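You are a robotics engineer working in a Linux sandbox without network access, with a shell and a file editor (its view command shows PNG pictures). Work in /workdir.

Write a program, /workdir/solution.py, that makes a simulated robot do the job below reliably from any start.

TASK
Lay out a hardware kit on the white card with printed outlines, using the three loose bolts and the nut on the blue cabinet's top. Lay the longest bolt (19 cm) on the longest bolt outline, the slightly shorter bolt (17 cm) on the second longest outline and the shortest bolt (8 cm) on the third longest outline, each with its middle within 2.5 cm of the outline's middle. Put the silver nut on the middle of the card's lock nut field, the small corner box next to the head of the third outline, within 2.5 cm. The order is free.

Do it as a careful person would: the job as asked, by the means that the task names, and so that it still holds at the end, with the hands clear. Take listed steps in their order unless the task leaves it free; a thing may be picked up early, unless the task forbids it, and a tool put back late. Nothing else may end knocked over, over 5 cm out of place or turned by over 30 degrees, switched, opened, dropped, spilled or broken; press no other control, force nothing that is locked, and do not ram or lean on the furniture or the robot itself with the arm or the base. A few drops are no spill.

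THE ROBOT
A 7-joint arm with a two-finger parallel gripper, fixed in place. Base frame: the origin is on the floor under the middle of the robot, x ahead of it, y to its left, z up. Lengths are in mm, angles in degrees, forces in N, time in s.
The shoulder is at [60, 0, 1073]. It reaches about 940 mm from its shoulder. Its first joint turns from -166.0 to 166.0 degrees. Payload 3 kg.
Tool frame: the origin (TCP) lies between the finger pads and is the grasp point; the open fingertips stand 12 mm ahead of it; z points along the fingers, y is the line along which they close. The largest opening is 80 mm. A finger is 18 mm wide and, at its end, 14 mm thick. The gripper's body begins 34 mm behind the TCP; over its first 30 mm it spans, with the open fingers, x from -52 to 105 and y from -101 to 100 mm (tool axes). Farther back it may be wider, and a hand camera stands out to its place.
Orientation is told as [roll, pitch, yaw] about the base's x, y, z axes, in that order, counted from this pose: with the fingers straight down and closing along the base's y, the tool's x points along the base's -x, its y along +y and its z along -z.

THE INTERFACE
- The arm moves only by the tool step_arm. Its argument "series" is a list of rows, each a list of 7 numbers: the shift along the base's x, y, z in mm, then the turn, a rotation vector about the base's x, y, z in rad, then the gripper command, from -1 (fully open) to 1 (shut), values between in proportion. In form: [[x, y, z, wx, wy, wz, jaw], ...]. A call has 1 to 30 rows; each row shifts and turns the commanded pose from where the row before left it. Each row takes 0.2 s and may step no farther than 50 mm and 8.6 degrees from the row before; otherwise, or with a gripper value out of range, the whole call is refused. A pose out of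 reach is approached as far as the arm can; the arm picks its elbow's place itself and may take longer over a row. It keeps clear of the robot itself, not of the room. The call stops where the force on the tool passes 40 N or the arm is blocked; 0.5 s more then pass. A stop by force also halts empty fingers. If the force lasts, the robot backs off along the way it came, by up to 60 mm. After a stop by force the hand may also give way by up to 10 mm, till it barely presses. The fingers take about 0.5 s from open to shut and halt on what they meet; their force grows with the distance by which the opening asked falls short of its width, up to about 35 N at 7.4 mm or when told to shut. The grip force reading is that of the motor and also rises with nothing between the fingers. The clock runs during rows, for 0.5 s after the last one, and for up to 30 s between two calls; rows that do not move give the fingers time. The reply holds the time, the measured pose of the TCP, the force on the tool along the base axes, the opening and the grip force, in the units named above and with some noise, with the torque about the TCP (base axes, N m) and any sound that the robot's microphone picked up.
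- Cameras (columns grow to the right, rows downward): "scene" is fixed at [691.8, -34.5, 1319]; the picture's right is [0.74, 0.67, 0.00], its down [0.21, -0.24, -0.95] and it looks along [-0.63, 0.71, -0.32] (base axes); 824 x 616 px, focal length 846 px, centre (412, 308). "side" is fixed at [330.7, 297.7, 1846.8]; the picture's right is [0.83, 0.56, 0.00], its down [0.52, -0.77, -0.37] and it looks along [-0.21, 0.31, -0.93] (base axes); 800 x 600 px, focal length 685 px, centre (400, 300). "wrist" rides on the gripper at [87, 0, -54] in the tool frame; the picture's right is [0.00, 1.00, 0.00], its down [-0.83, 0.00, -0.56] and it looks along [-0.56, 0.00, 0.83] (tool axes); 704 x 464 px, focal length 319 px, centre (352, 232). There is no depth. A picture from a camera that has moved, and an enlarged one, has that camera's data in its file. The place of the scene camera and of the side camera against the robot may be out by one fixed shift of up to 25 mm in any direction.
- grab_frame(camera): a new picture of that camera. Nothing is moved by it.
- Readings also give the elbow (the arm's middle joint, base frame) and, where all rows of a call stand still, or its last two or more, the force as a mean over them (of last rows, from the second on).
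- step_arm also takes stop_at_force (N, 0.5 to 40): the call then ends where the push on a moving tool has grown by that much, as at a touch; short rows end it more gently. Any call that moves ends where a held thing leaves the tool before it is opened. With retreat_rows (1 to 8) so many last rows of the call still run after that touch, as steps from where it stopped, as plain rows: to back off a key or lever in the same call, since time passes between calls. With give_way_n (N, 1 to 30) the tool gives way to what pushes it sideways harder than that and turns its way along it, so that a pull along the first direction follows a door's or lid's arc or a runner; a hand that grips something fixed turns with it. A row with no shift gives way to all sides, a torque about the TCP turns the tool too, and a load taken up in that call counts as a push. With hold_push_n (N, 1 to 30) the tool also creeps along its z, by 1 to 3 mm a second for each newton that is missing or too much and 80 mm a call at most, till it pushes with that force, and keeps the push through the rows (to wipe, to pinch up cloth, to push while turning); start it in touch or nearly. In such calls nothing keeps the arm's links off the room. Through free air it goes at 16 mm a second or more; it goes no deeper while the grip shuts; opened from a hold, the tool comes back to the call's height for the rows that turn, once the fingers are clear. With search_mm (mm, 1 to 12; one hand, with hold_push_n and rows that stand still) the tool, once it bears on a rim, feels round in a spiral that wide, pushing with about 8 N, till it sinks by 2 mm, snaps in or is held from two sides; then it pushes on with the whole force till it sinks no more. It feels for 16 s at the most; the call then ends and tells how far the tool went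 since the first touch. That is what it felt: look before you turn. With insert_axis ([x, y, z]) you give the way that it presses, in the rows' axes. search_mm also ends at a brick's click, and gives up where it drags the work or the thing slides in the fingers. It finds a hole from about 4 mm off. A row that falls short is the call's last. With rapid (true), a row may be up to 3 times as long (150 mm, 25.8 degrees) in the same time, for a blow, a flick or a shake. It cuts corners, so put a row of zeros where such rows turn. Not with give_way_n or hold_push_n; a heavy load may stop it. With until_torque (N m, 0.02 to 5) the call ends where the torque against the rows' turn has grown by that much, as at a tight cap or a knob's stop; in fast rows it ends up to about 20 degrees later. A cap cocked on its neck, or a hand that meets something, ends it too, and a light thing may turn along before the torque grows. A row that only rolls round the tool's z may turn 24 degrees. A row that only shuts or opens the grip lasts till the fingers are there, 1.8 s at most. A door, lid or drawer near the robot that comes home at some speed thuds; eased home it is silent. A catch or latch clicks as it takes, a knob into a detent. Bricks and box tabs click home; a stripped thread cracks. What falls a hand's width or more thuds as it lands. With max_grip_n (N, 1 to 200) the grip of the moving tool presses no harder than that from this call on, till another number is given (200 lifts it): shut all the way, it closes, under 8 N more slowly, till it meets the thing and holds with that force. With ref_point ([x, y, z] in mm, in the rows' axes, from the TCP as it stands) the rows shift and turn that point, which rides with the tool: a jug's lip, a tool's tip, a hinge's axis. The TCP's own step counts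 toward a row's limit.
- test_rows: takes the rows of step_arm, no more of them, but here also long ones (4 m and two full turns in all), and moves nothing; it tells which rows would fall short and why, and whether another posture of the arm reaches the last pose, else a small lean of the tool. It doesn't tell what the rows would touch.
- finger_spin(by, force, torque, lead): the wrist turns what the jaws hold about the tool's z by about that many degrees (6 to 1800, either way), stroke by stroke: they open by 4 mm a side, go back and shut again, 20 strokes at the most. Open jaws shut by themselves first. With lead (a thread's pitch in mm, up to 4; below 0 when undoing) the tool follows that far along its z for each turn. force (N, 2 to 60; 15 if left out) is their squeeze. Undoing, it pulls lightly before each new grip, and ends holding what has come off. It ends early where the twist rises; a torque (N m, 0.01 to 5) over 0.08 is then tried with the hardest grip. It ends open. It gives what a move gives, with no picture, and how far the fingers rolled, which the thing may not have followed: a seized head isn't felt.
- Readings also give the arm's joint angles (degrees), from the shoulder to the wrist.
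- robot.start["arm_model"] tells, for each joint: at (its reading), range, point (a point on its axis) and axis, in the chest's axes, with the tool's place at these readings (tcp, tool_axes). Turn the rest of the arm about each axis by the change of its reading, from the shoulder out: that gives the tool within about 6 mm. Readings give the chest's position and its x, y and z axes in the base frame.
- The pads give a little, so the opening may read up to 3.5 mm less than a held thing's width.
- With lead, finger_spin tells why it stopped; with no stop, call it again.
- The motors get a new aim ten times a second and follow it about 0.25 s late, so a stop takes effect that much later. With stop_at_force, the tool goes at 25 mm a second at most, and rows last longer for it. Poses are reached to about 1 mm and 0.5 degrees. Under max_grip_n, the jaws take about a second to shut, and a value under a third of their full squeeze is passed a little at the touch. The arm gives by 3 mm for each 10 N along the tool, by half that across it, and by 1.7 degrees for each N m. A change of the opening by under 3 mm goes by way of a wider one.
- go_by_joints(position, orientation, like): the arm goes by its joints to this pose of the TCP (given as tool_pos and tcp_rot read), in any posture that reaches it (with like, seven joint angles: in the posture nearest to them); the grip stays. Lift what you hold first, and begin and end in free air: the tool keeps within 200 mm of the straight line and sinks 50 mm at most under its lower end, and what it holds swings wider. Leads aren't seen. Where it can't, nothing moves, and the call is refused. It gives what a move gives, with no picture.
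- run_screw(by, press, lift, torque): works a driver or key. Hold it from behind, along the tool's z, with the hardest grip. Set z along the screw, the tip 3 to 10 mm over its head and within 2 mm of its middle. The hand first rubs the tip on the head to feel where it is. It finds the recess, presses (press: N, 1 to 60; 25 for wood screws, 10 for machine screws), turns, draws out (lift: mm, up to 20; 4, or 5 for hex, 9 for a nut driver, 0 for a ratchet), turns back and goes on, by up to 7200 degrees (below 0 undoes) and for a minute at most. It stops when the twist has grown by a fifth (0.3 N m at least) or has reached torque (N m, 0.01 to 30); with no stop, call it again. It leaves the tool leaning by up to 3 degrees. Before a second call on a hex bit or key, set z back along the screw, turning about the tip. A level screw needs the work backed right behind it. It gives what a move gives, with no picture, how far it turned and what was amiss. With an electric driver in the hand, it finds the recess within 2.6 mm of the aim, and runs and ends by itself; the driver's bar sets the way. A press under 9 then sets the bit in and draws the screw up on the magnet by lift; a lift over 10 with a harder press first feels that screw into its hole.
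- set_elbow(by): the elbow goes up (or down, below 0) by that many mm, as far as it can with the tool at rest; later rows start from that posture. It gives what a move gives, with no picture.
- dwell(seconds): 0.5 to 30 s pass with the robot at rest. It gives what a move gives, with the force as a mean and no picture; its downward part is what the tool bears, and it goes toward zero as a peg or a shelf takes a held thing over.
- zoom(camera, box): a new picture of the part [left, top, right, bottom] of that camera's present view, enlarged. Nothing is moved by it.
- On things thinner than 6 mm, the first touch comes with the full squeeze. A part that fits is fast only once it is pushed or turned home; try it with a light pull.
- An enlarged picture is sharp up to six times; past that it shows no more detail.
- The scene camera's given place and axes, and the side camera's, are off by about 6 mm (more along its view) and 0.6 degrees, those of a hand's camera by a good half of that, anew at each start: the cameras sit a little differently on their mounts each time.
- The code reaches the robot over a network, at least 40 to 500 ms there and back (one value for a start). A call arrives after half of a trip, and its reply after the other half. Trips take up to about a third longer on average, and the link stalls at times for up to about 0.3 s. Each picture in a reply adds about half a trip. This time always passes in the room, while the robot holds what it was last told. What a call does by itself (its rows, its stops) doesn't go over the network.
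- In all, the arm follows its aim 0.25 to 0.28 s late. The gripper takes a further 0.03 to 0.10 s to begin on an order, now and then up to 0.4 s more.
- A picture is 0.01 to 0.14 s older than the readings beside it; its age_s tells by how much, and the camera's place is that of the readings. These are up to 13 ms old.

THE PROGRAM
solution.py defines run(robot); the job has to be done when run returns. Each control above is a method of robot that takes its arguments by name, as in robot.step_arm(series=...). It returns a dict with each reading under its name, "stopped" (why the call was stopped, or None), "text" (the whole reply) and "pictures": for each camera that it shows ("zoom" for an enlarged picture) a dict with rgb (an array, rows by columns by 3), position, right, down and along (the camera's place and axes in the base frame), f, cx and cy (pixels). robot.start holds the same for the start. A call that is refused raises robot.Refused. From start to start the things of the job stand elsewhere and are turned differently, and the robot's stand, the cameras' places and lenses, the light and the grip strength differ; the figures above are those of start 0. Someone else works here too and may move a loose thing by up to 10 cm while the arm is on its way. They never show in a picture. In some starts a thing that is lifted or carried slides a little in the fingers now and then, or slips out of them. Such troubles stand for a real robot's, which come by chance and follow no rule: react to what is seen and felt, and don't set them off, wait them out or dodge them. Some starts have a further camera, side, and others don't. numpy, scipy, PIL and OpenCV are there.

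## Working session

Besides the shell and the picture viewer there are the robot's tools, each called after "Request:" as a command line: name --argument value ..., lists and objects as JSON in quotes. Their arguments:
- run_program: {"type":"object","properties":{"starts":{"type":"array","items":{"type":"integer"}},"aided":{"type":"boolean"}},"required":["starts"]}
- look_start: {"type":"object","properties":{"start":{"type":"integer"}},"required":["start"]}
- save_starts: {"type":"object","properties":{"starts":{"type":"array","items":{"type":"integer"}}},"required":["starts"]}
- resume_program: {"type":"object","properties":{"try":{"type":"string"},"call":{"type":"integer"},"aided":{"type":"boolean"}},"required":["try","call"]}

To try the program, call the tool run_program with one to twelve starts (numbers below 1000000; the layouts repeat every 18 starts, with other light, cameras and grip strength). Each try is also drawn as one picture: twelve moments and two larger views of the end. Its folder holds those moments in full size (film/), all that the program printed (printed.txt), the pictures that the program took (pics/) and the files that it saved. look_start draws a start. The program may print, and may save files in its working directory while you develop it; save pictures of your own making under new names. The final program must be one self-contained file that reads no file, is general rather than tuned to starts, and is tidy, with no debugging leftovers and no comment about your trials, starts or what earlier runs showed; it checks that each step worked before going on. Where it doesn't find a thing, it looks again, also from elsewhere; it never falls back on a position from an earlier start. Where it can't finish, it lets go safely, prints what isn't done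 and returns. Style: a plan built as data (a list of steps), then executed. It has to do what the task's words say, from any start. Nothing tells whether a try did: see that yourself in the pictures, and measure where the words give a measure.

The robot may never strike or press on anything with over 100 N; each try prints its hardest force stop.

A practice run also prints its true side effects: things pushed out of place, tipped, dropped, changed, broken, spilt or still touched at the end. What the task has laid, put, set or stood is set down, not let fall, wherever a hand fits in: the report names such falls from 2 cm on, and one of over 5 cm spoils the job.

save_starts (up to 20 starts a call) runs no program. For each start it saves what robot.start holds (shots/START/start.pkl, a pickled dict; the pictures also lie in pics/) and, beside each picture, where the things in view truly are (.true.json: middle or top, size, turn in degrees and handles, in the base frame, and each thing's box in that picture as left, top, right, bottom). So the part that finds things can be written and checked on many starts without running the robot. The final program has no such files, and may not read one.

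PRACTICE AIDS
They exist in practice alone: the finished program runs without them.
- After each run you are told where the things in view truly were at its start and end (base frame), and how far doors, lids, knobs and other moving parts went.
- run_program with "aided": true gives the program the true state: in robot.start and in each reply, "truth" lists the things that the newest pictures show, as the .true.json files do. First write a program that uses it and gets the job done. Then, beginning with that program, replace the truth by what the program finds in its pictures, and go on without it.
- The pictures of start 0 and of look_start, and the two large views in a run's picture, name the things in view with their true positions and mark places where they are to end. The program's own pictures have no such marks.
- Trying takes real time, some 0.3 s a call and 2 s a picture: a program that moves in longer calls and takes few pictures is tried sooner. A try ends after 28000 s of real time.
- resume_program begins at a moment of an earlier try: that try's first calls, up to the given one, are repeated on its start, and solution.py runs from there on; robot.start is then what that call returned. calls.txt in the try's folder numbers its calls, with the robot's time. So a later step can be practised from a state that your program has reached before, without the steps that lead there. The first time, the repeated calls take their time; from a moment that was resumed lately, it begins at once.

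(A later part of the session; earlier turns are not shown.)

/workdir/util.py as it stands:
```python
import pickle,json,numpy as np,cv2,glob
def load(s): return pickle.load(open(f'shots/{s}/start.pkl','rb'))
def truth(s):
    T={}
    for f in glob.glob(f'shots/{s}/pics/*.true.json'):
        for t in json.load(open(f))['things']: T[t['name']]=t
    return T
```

View /workdir/m_side0.png

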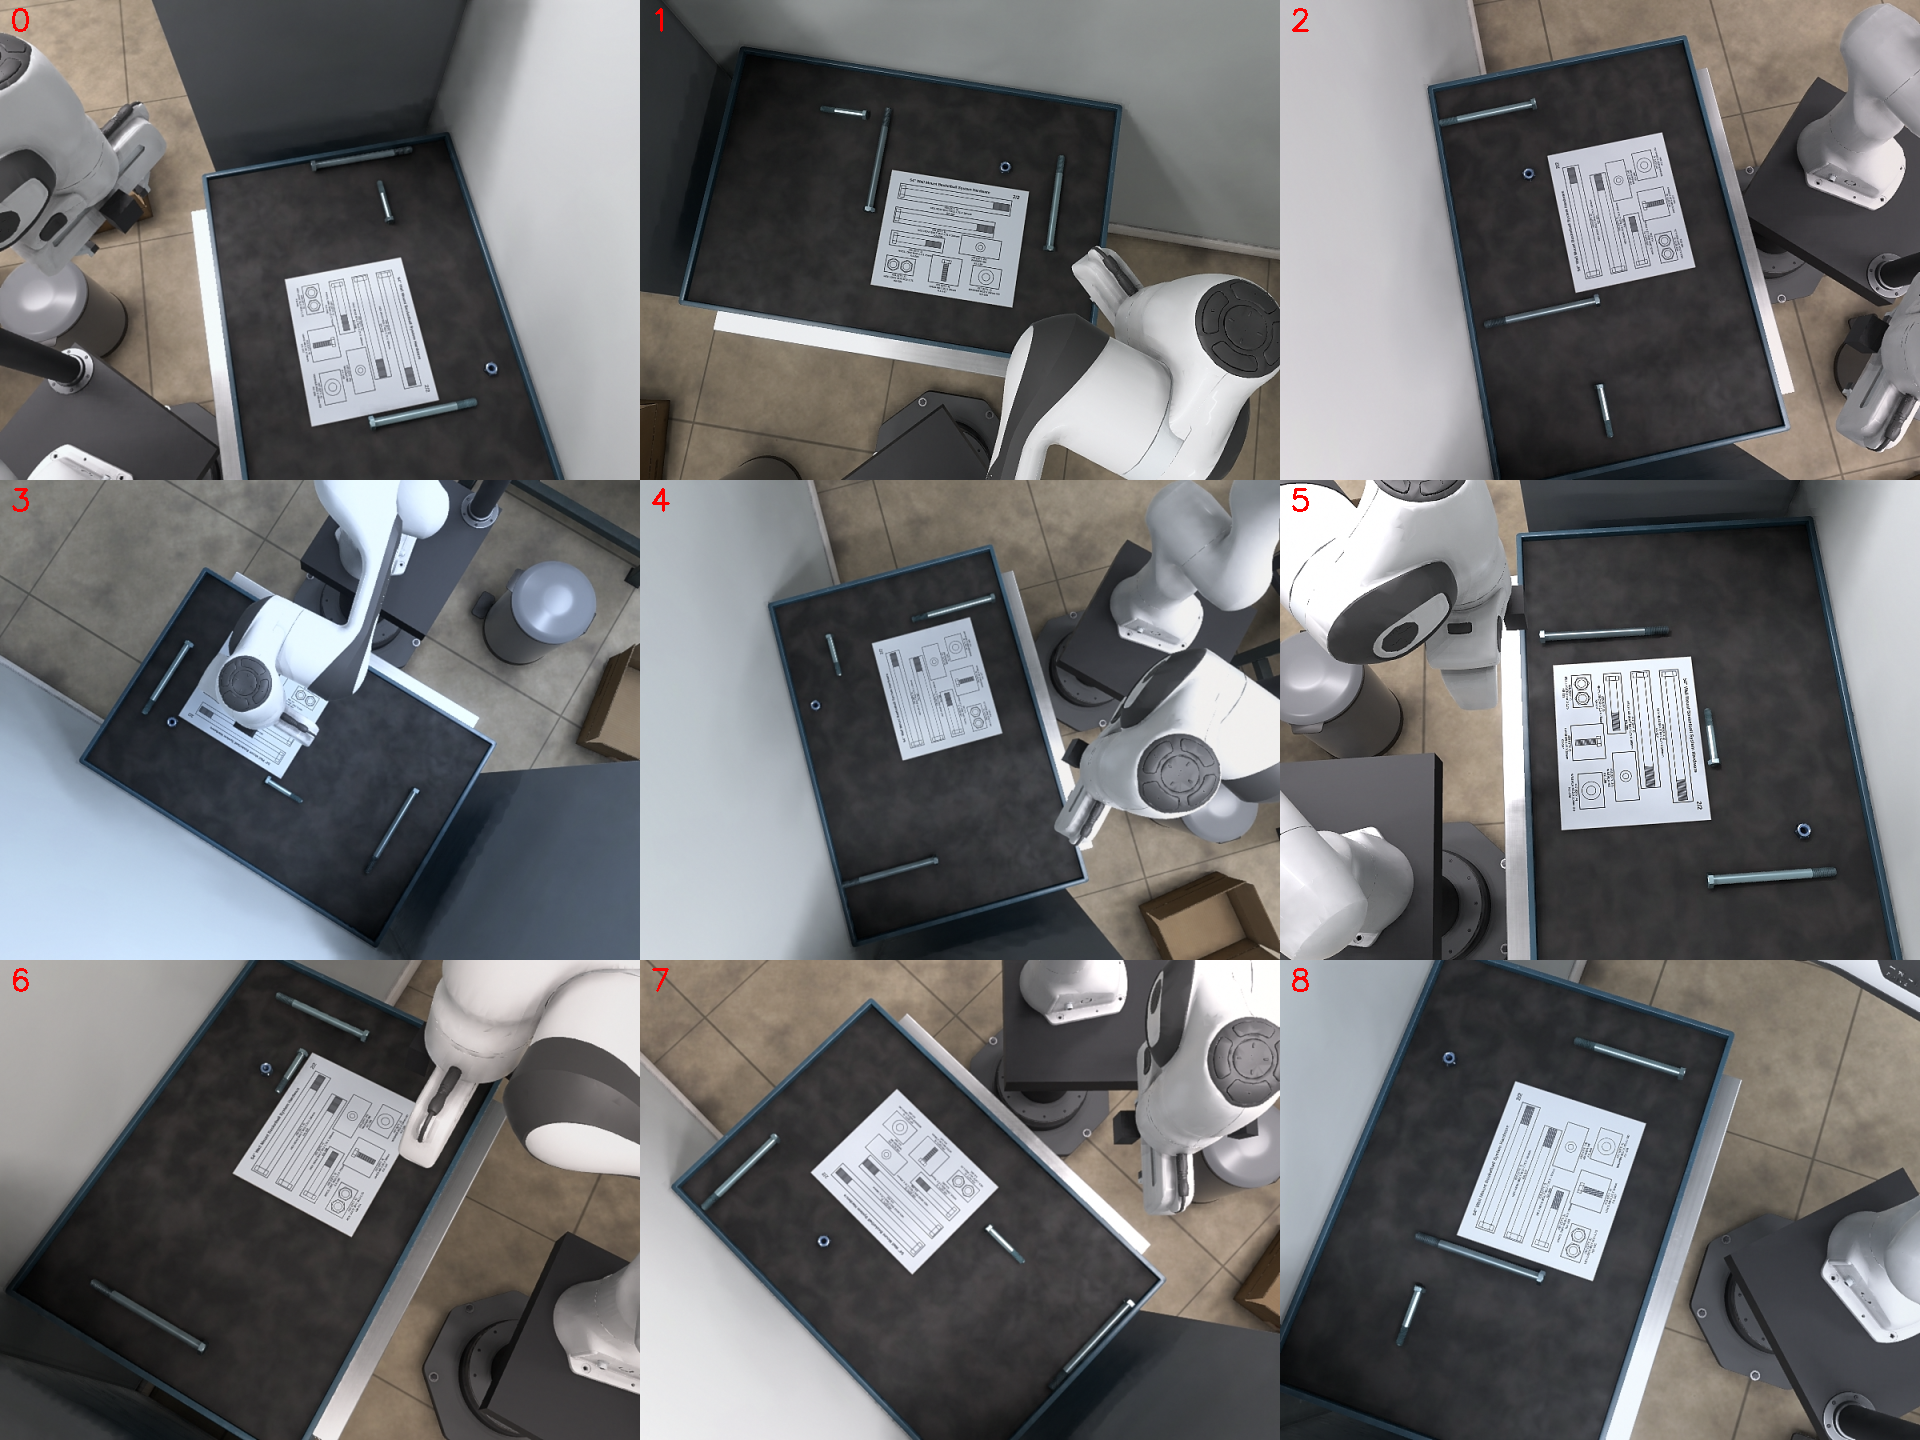

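View /workdir/m_side1.png

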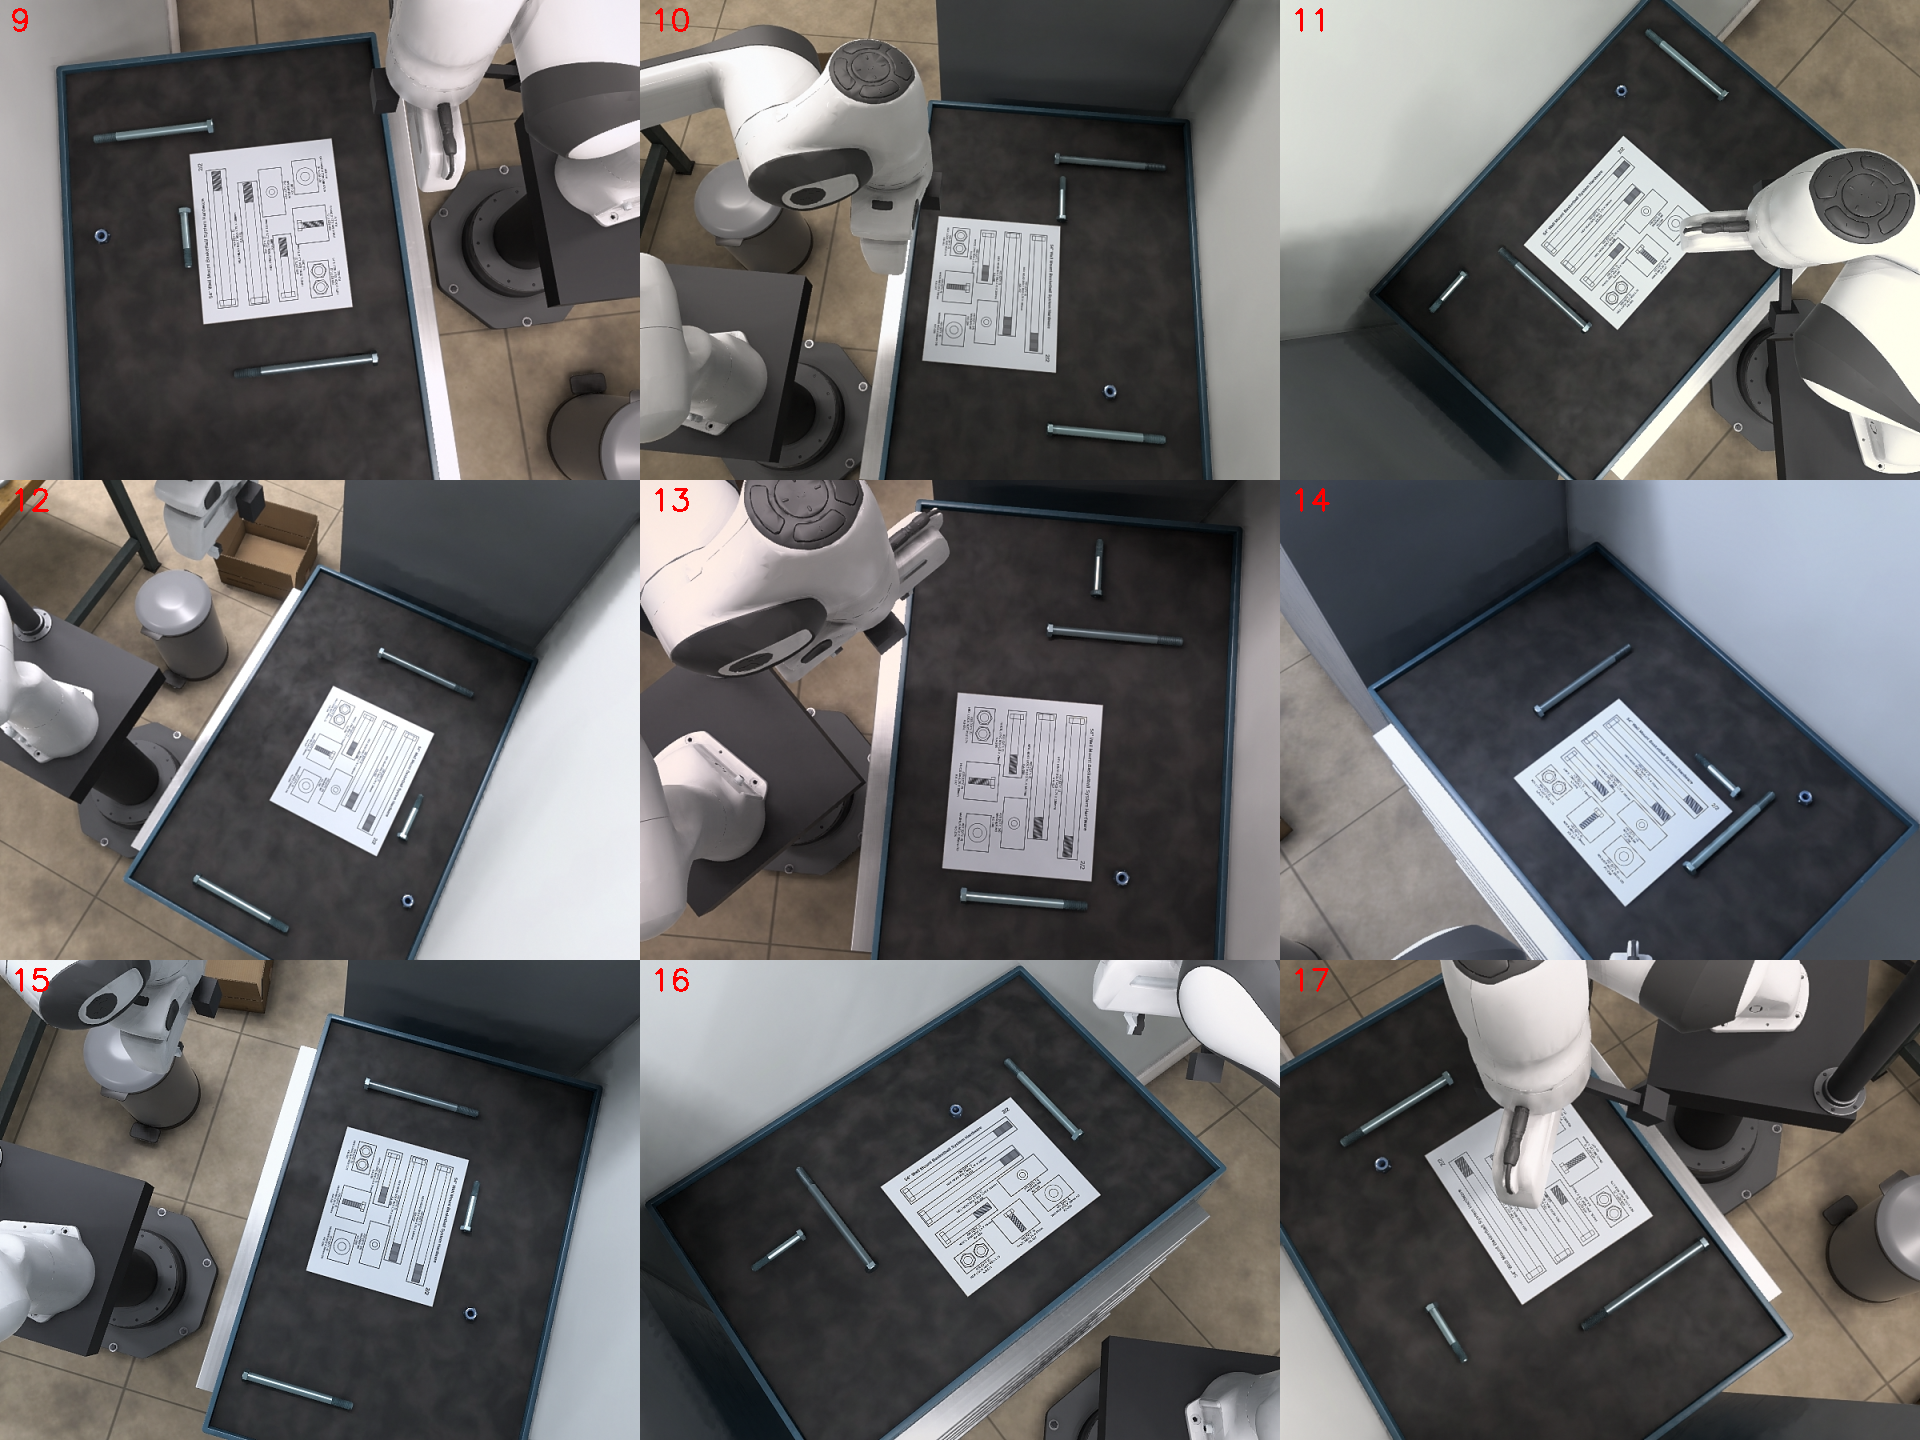

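View /workdir/m_scene0.png

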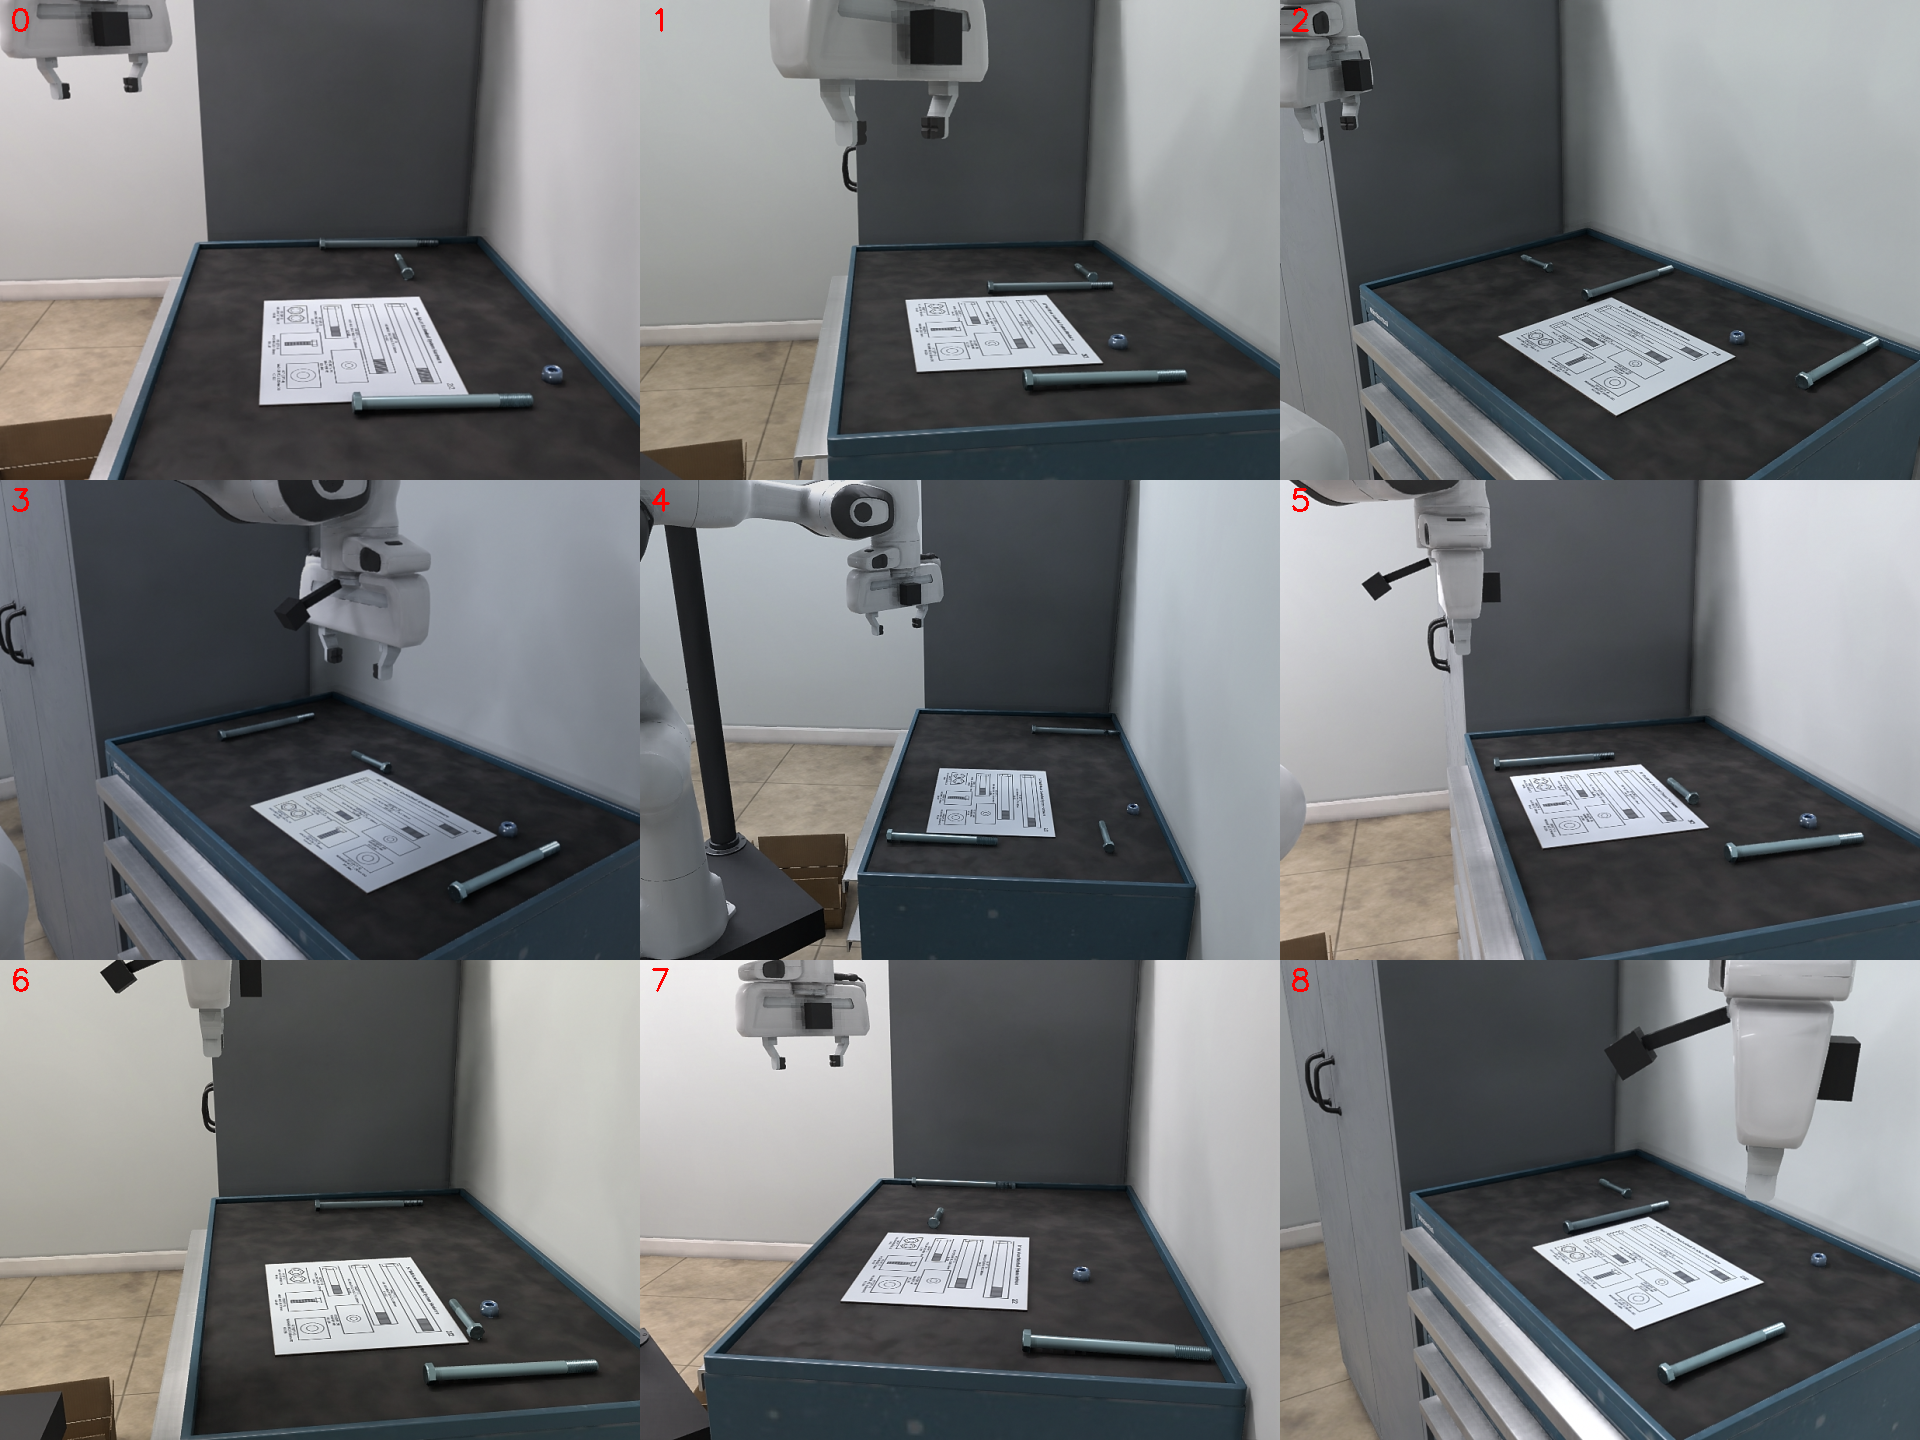

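View /workdir/m_scene1.png

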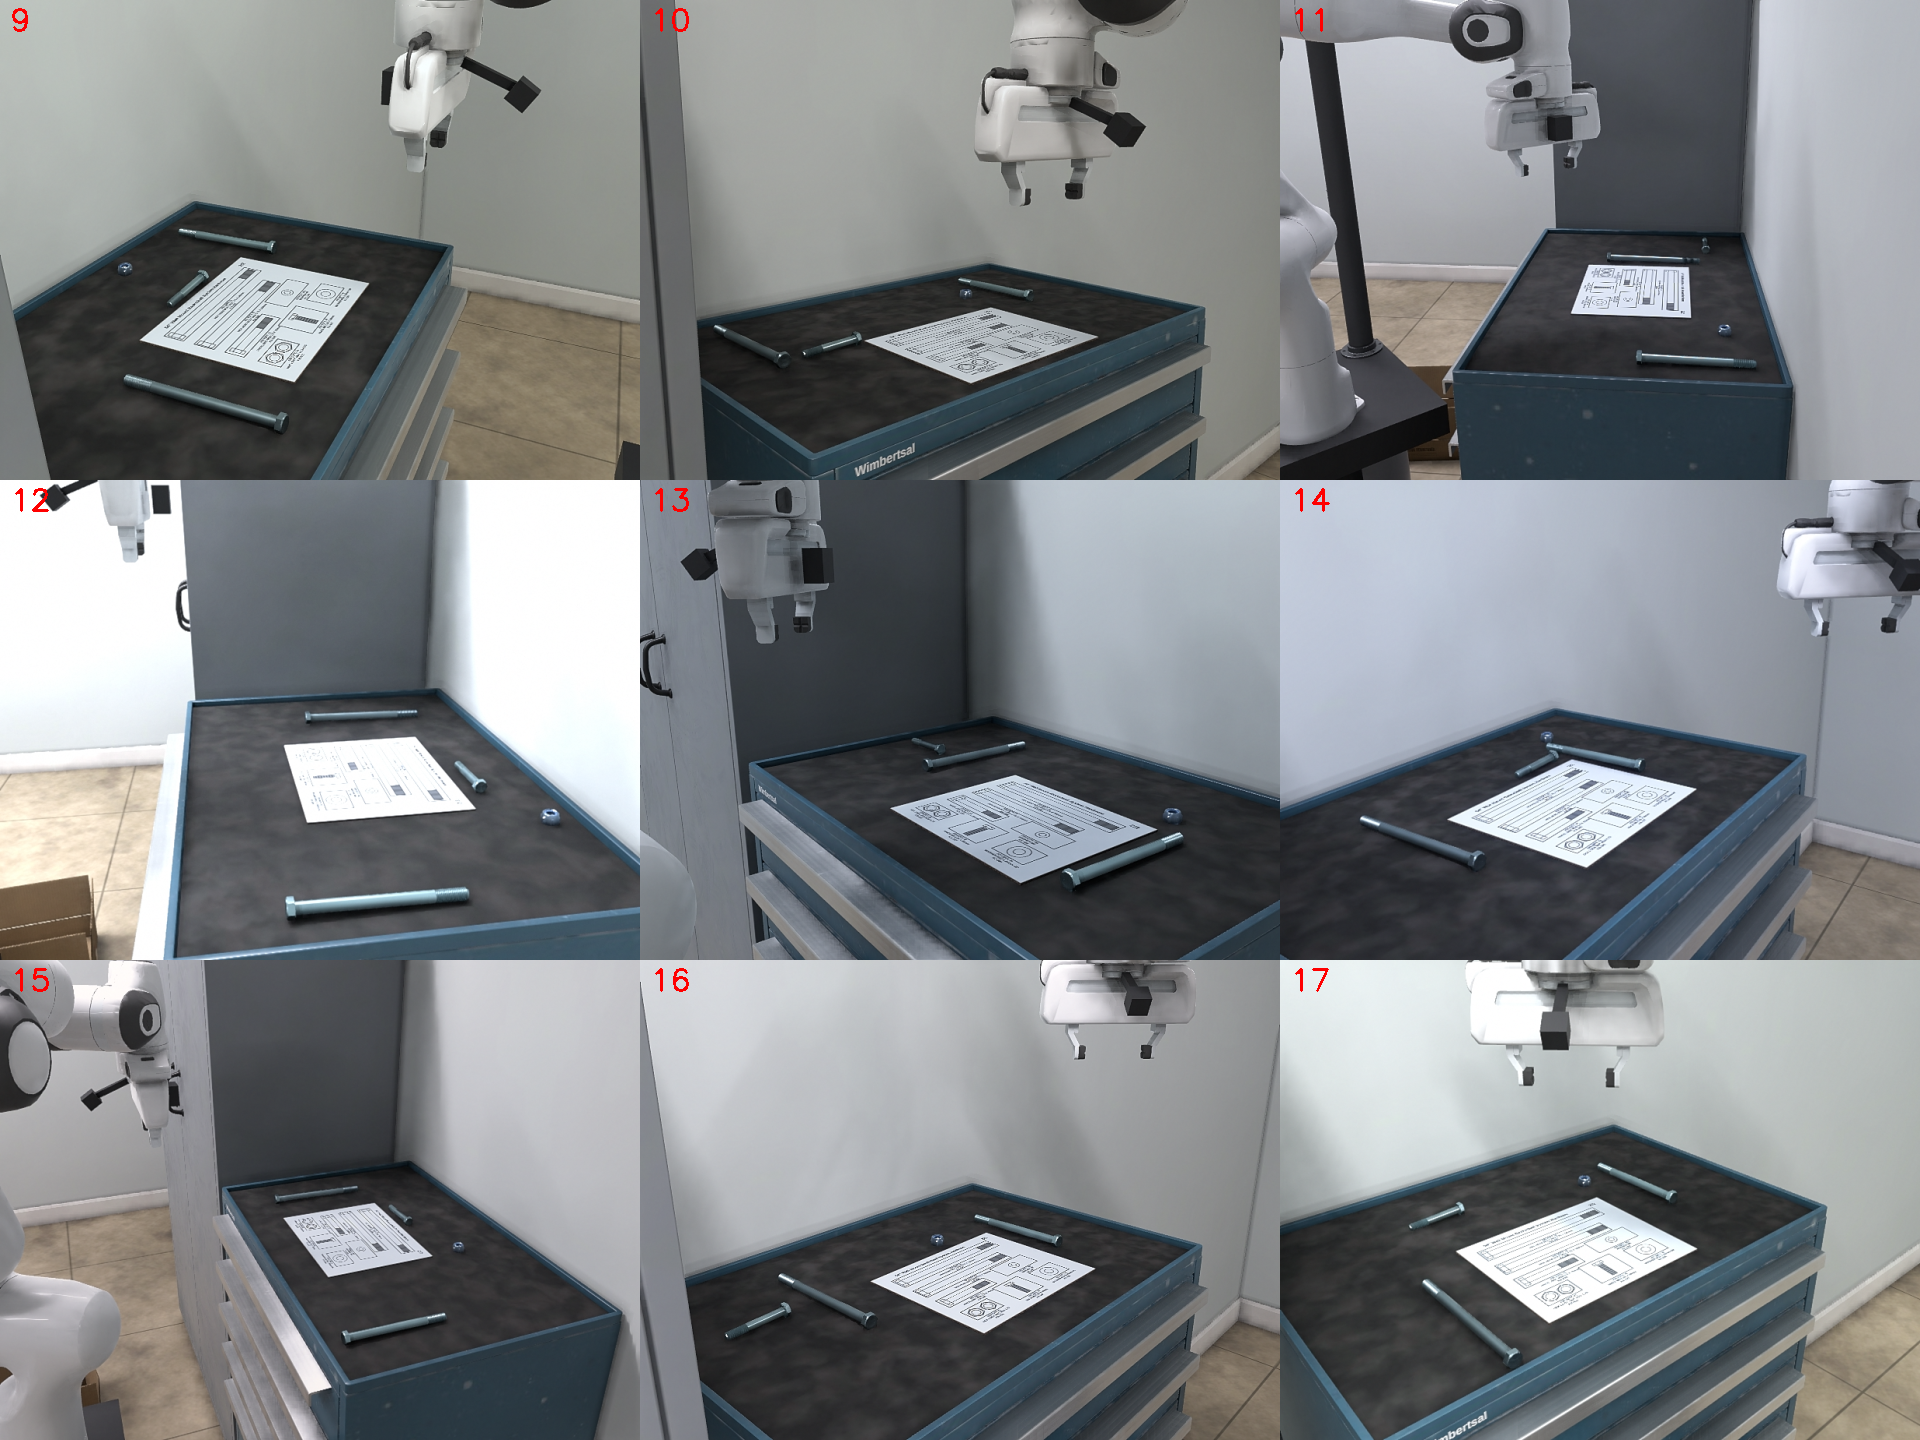

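View /workdir/m_wrist0.png

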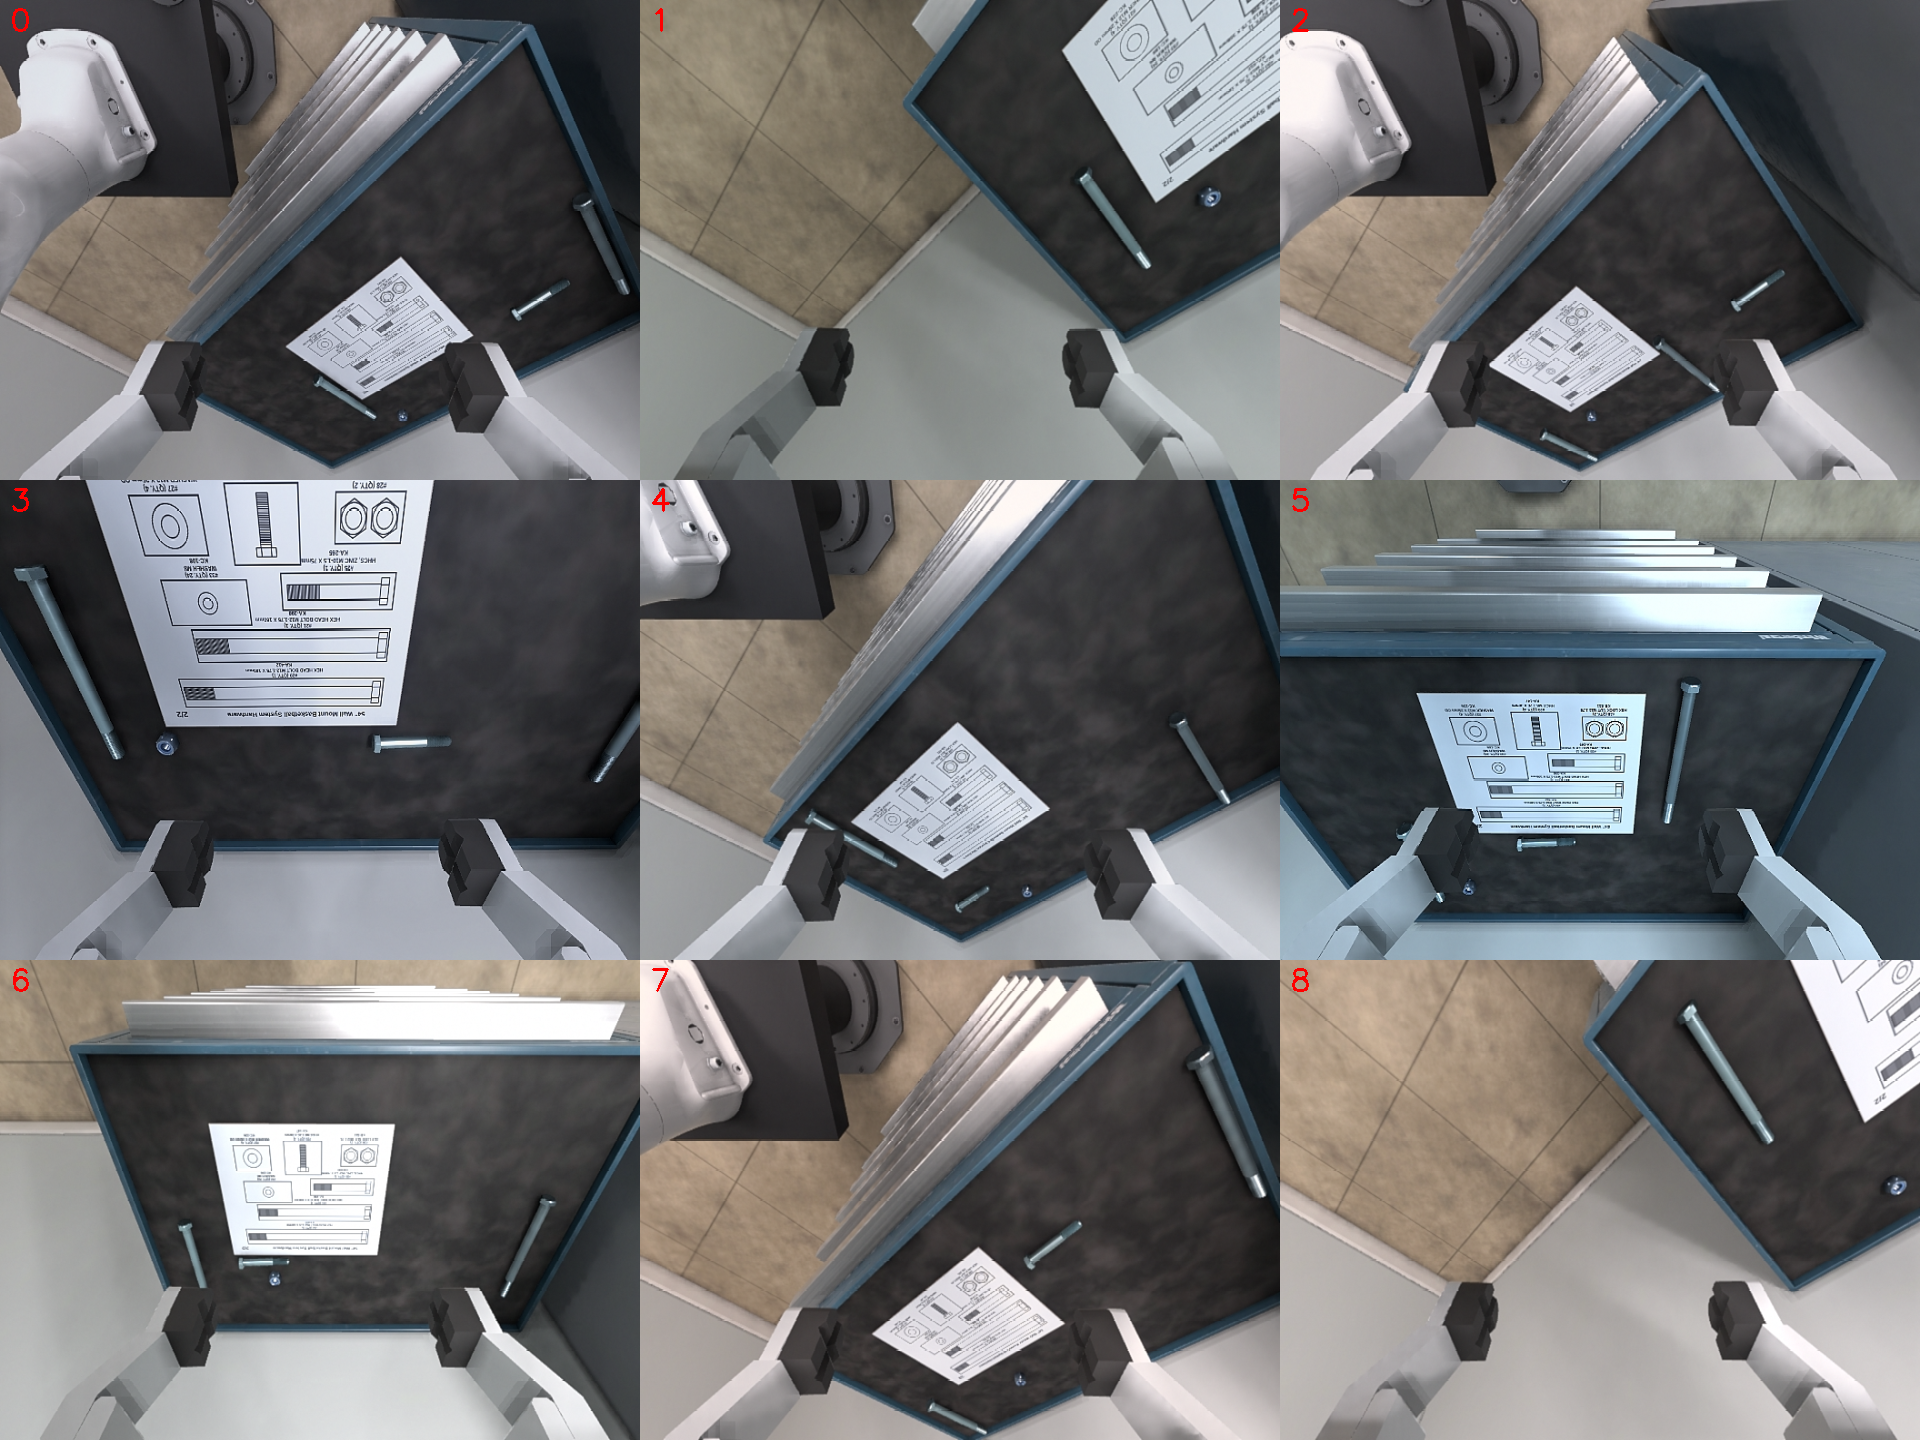

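View /workdir/m_wrist1.png

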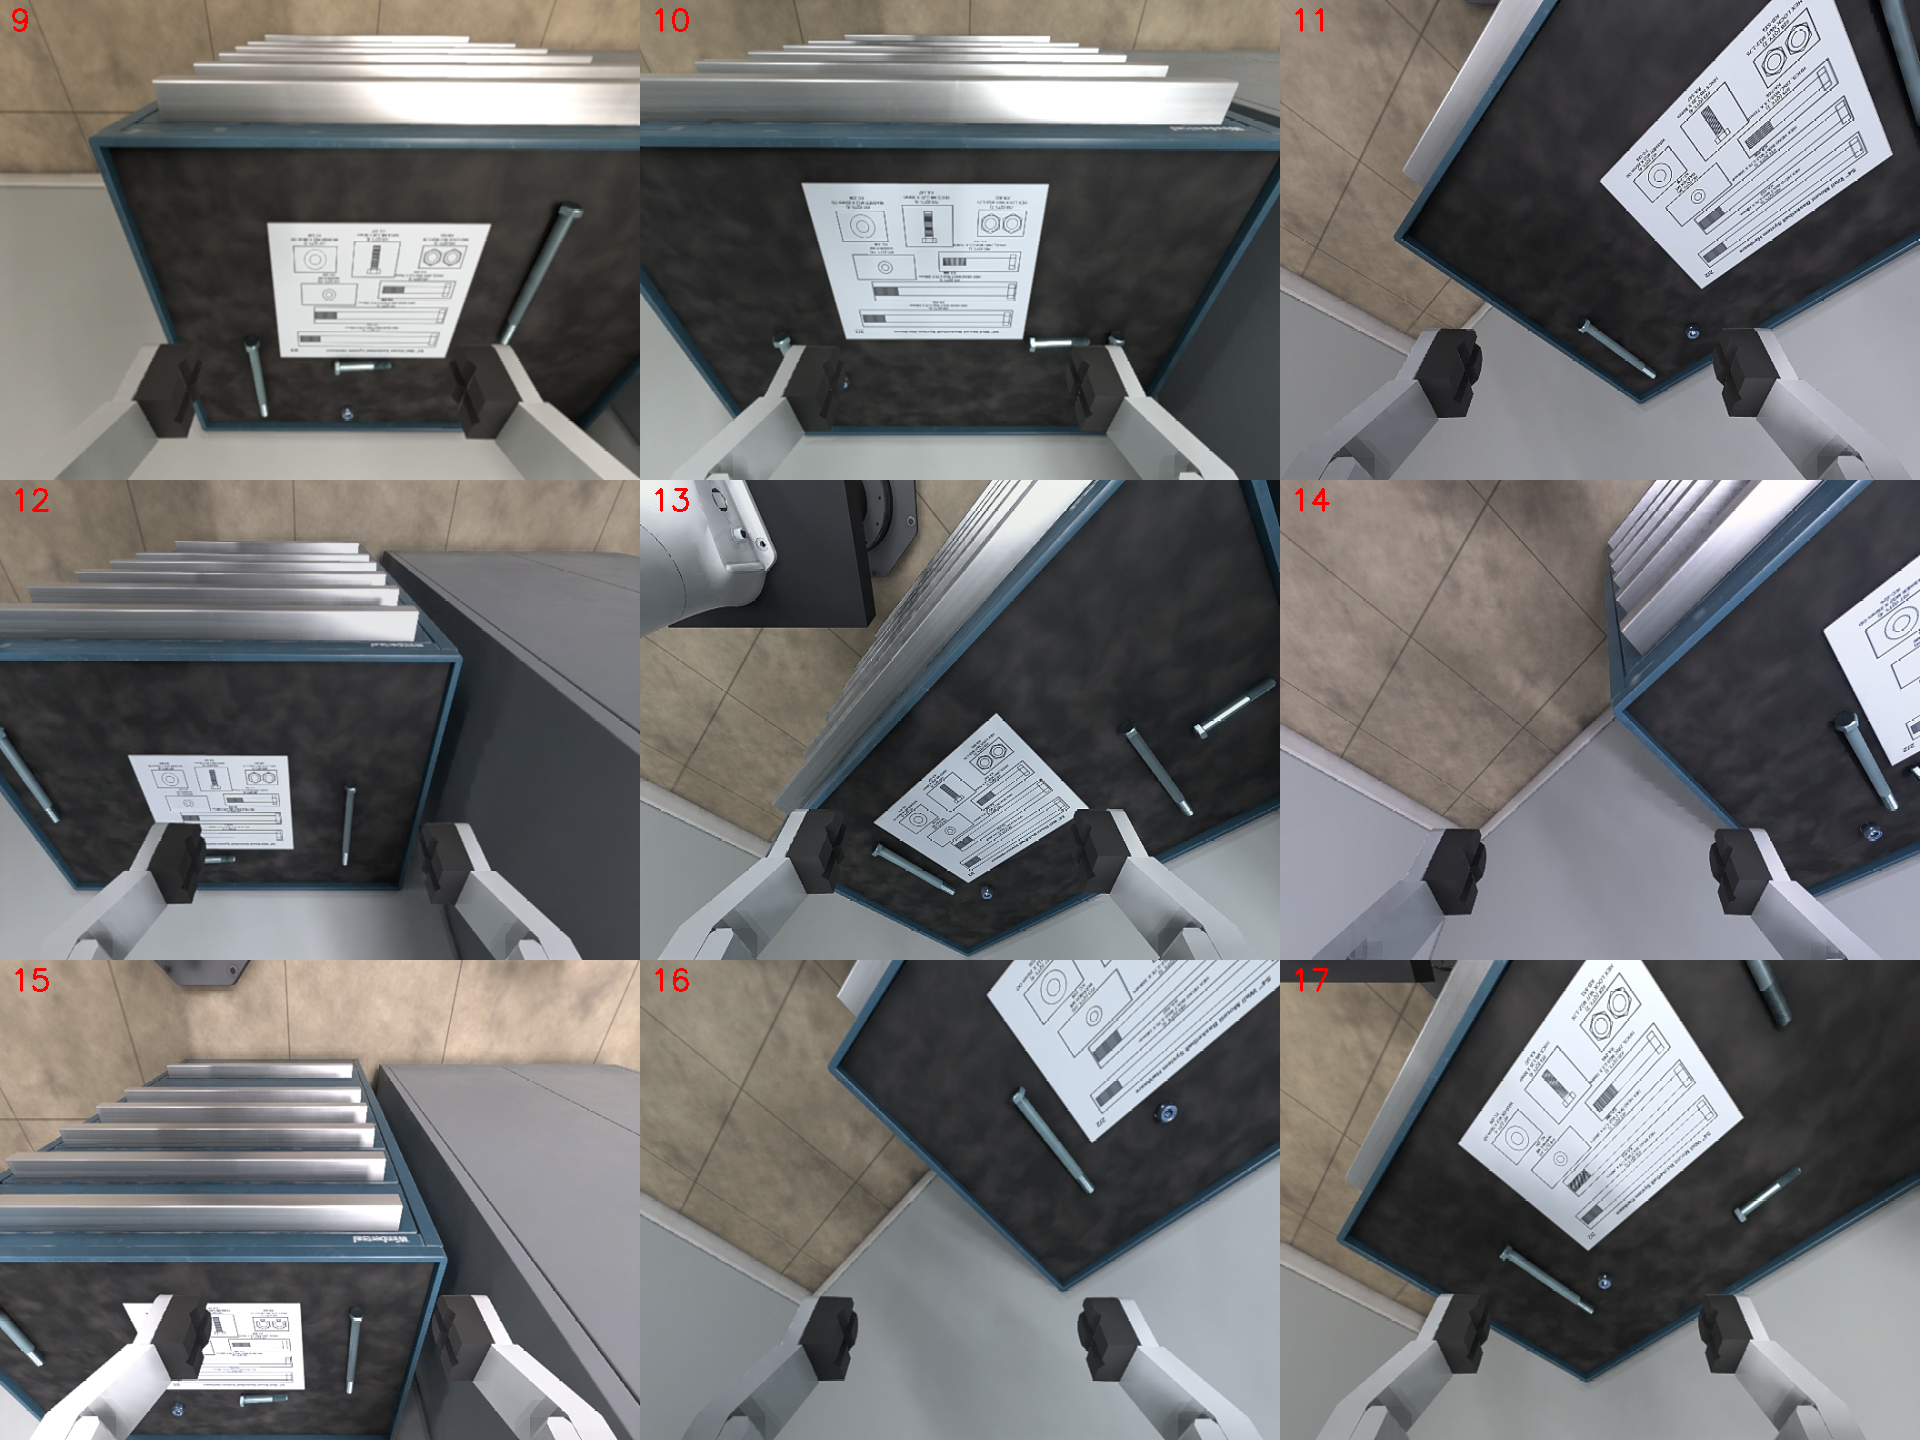

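```bash
cd /workdir; cat >> util.py <<'E'
def proj(p,P):
    d=np.asarray(P,float)-p['position']
    z=d@p['along']
    return np.stack([p['cx']+p['f']*(d@p['right'])/z,p['cy']+p['f']*(d@p['down'])/z],-1),z
def ortho(p,c,yaw,w,h,z,res=1.0):
    # image: x to the right (=-v), y down (=-u)
    a=np.radians(yaw);u=np.array([np.cos(a),np.sin(a),0]);v=np.array([-np.sin(a),np.cos(a),0])
    X,Y=np.meshgrid((np.arange(int(w/res))+.5)*res-w/2,(np.arange(int(h/res))+.5)*res-h/2)
    P=np.array([c[0],c[1],z])-X[...,None]*v-Y[...,None]*u
    q,zz=proj(p,P);q[zz<=0]=-10
    return cv2.remap(p['rgb'],(q[...,0]-.5).astype('f4'),(q[...,1]-.5).astype('f4'),cv2.INTER_LINEAR)
E
python3 -c "
from util import *
ims=[]
for s in [0,4,7,12]:
    d=load(s);T=truth(s)
    t=T['top parts cabinet drawer'];yaw=np.degrees(np.arctan2(-t['axis'][1],-t['axis'][0]))
    a=np.radians(yaw);c=np.array(t['centre'][:2])+100*np.array([np.cos(a),np.sin(a)])
    im=ortho(d['pictures']['side'],c,yaw,900,600,965)
    for k in range(0,900,50): cv2.line(im,(k,0),(k,8),(255,255,0))
    for k in range(0,600,50): cv2.line(im,(0,k),(8,k),(255,255,0))
    ims.append(im)
cv2.imwrite('o.png',np.vstack([np.hstack(ims[:2]),np.hstack(ims[2:])])[...,::-1])
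for s in range(18):
    T=truth(s)
    if 'top parts cabinet drawer' not in T: continue
    t=T['top parts cabinet drawer'];yaw=np.degrees(np.arctan2(-t['axis'][1],-t['axis'][0]));a=np.radians(yaw)
    R=np.array([[np.cos(a),np.sin(a)],[-np.sin(a),np.cos(a)]])
    print(s,R@np.array(t['centre'][:2]),[(n[8:14],(R@(np.array(x['centre'][:2])-t['centre'][:2])).round().tolist()) for n,x in T.items() if 'size' in x and 'centre' in x])
"
```

```text
0 [465.27626202 149.90663761] [('extra ', [163.0, 318.0]), ('long b', [156.0, -132.0]), ('dium b', [183.0, 226.0]), ('lock n', [277.0, -89.0]), (' card', [86.0, 0.0])]
3 [466. 100.] [('extra ', [126.0, 250.0]), ('long b', [102.0, -282.0]), ('dium b', [170.0, 32.0]), ('lock n', [171.0, -225.0]), (' card', [54.0, -104.0])]
4 [515.48084348 150.61374439] [('extra ', [231.0, 225.0]), ('long b', [-18.0, -235.0]), ('dium b', [231.0, -206.0]), ('lock n', [288.0, -120.0]), (' card', [54.0, -91.0])]
5 [466. 150.] [('extra ', [-5.0, 162.0]), ('long b', [185.0, -197.0]), ('dium b', [131.0, -5.0]), ('lock n', [236.0, -142.0]), (' card', [18.0, 0.0])]
6 [516. 100.] [('extra ', [142.0, 269.0]), ('long b', [173.0, -268.0]), ('dium b', [165.0, -155.0]), ('lock n', [200.0, -139.0]), (' card', [54.0, -85.0])]
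7 [516.18795027 149.90663761] [('extra ', [32.0, 322.0]), ('long b', [234.0, -276.0]), ('dium b', [14.0, 116.0]), ('lock n', [216.0, -96.0]), (' card', [54.0, -76.0])]
9 [566. 150.] [('extra ', [24.0, 119.0]), ('long b', [200.0, -225.0]), ('dium b', [167.0, -70.0]), ('lock n', [280.0, -85.0]), (' card', [54.0, -70.0])]
10 [516. 150.] [('extra ', [192.0, 241.0]), ('long b', [185.0, -200.0]), ('dium b', [114.0, 167.0]), ('lock n', [191.0, -140.0]), (' card', [13.0, 0.0])]
11 [515.48084348  99.70205615] [('extra ', [132.0, 149.0]), ('long b', [207.0, -274.0]), ('dium b', [241.0, 252.0]), ('lock n', [255.0, -170.0]), (' card', [105.0, 0.0])]
12 [566. 150.] [('extra ', [156.0, 217.0]), ('long b', [58.0, -283.0]), ('dium b', [241.0, -35.0]), ('lock n', [289.0, -159.0]), (' card', [117.0, 0.0])]
13 [465.9833688   99.70205615] [('extra ', [162.0, 169.0]), ('long b', [65.0, -198.0]), ('dium b', [134.0, 264.0]), ('lock n', [192.0, -157.0]), (' card', [54.0, -47.0])]
17 [515.48084348 150.61374439] [('extra ', [-15.0, 185.0]), ('long b', [122.0, -195.0]), ('dium b', [217.0, 95.0]), ('lock n', [175.0, -137.0]), (' card', [25.0, -1.0])]
```

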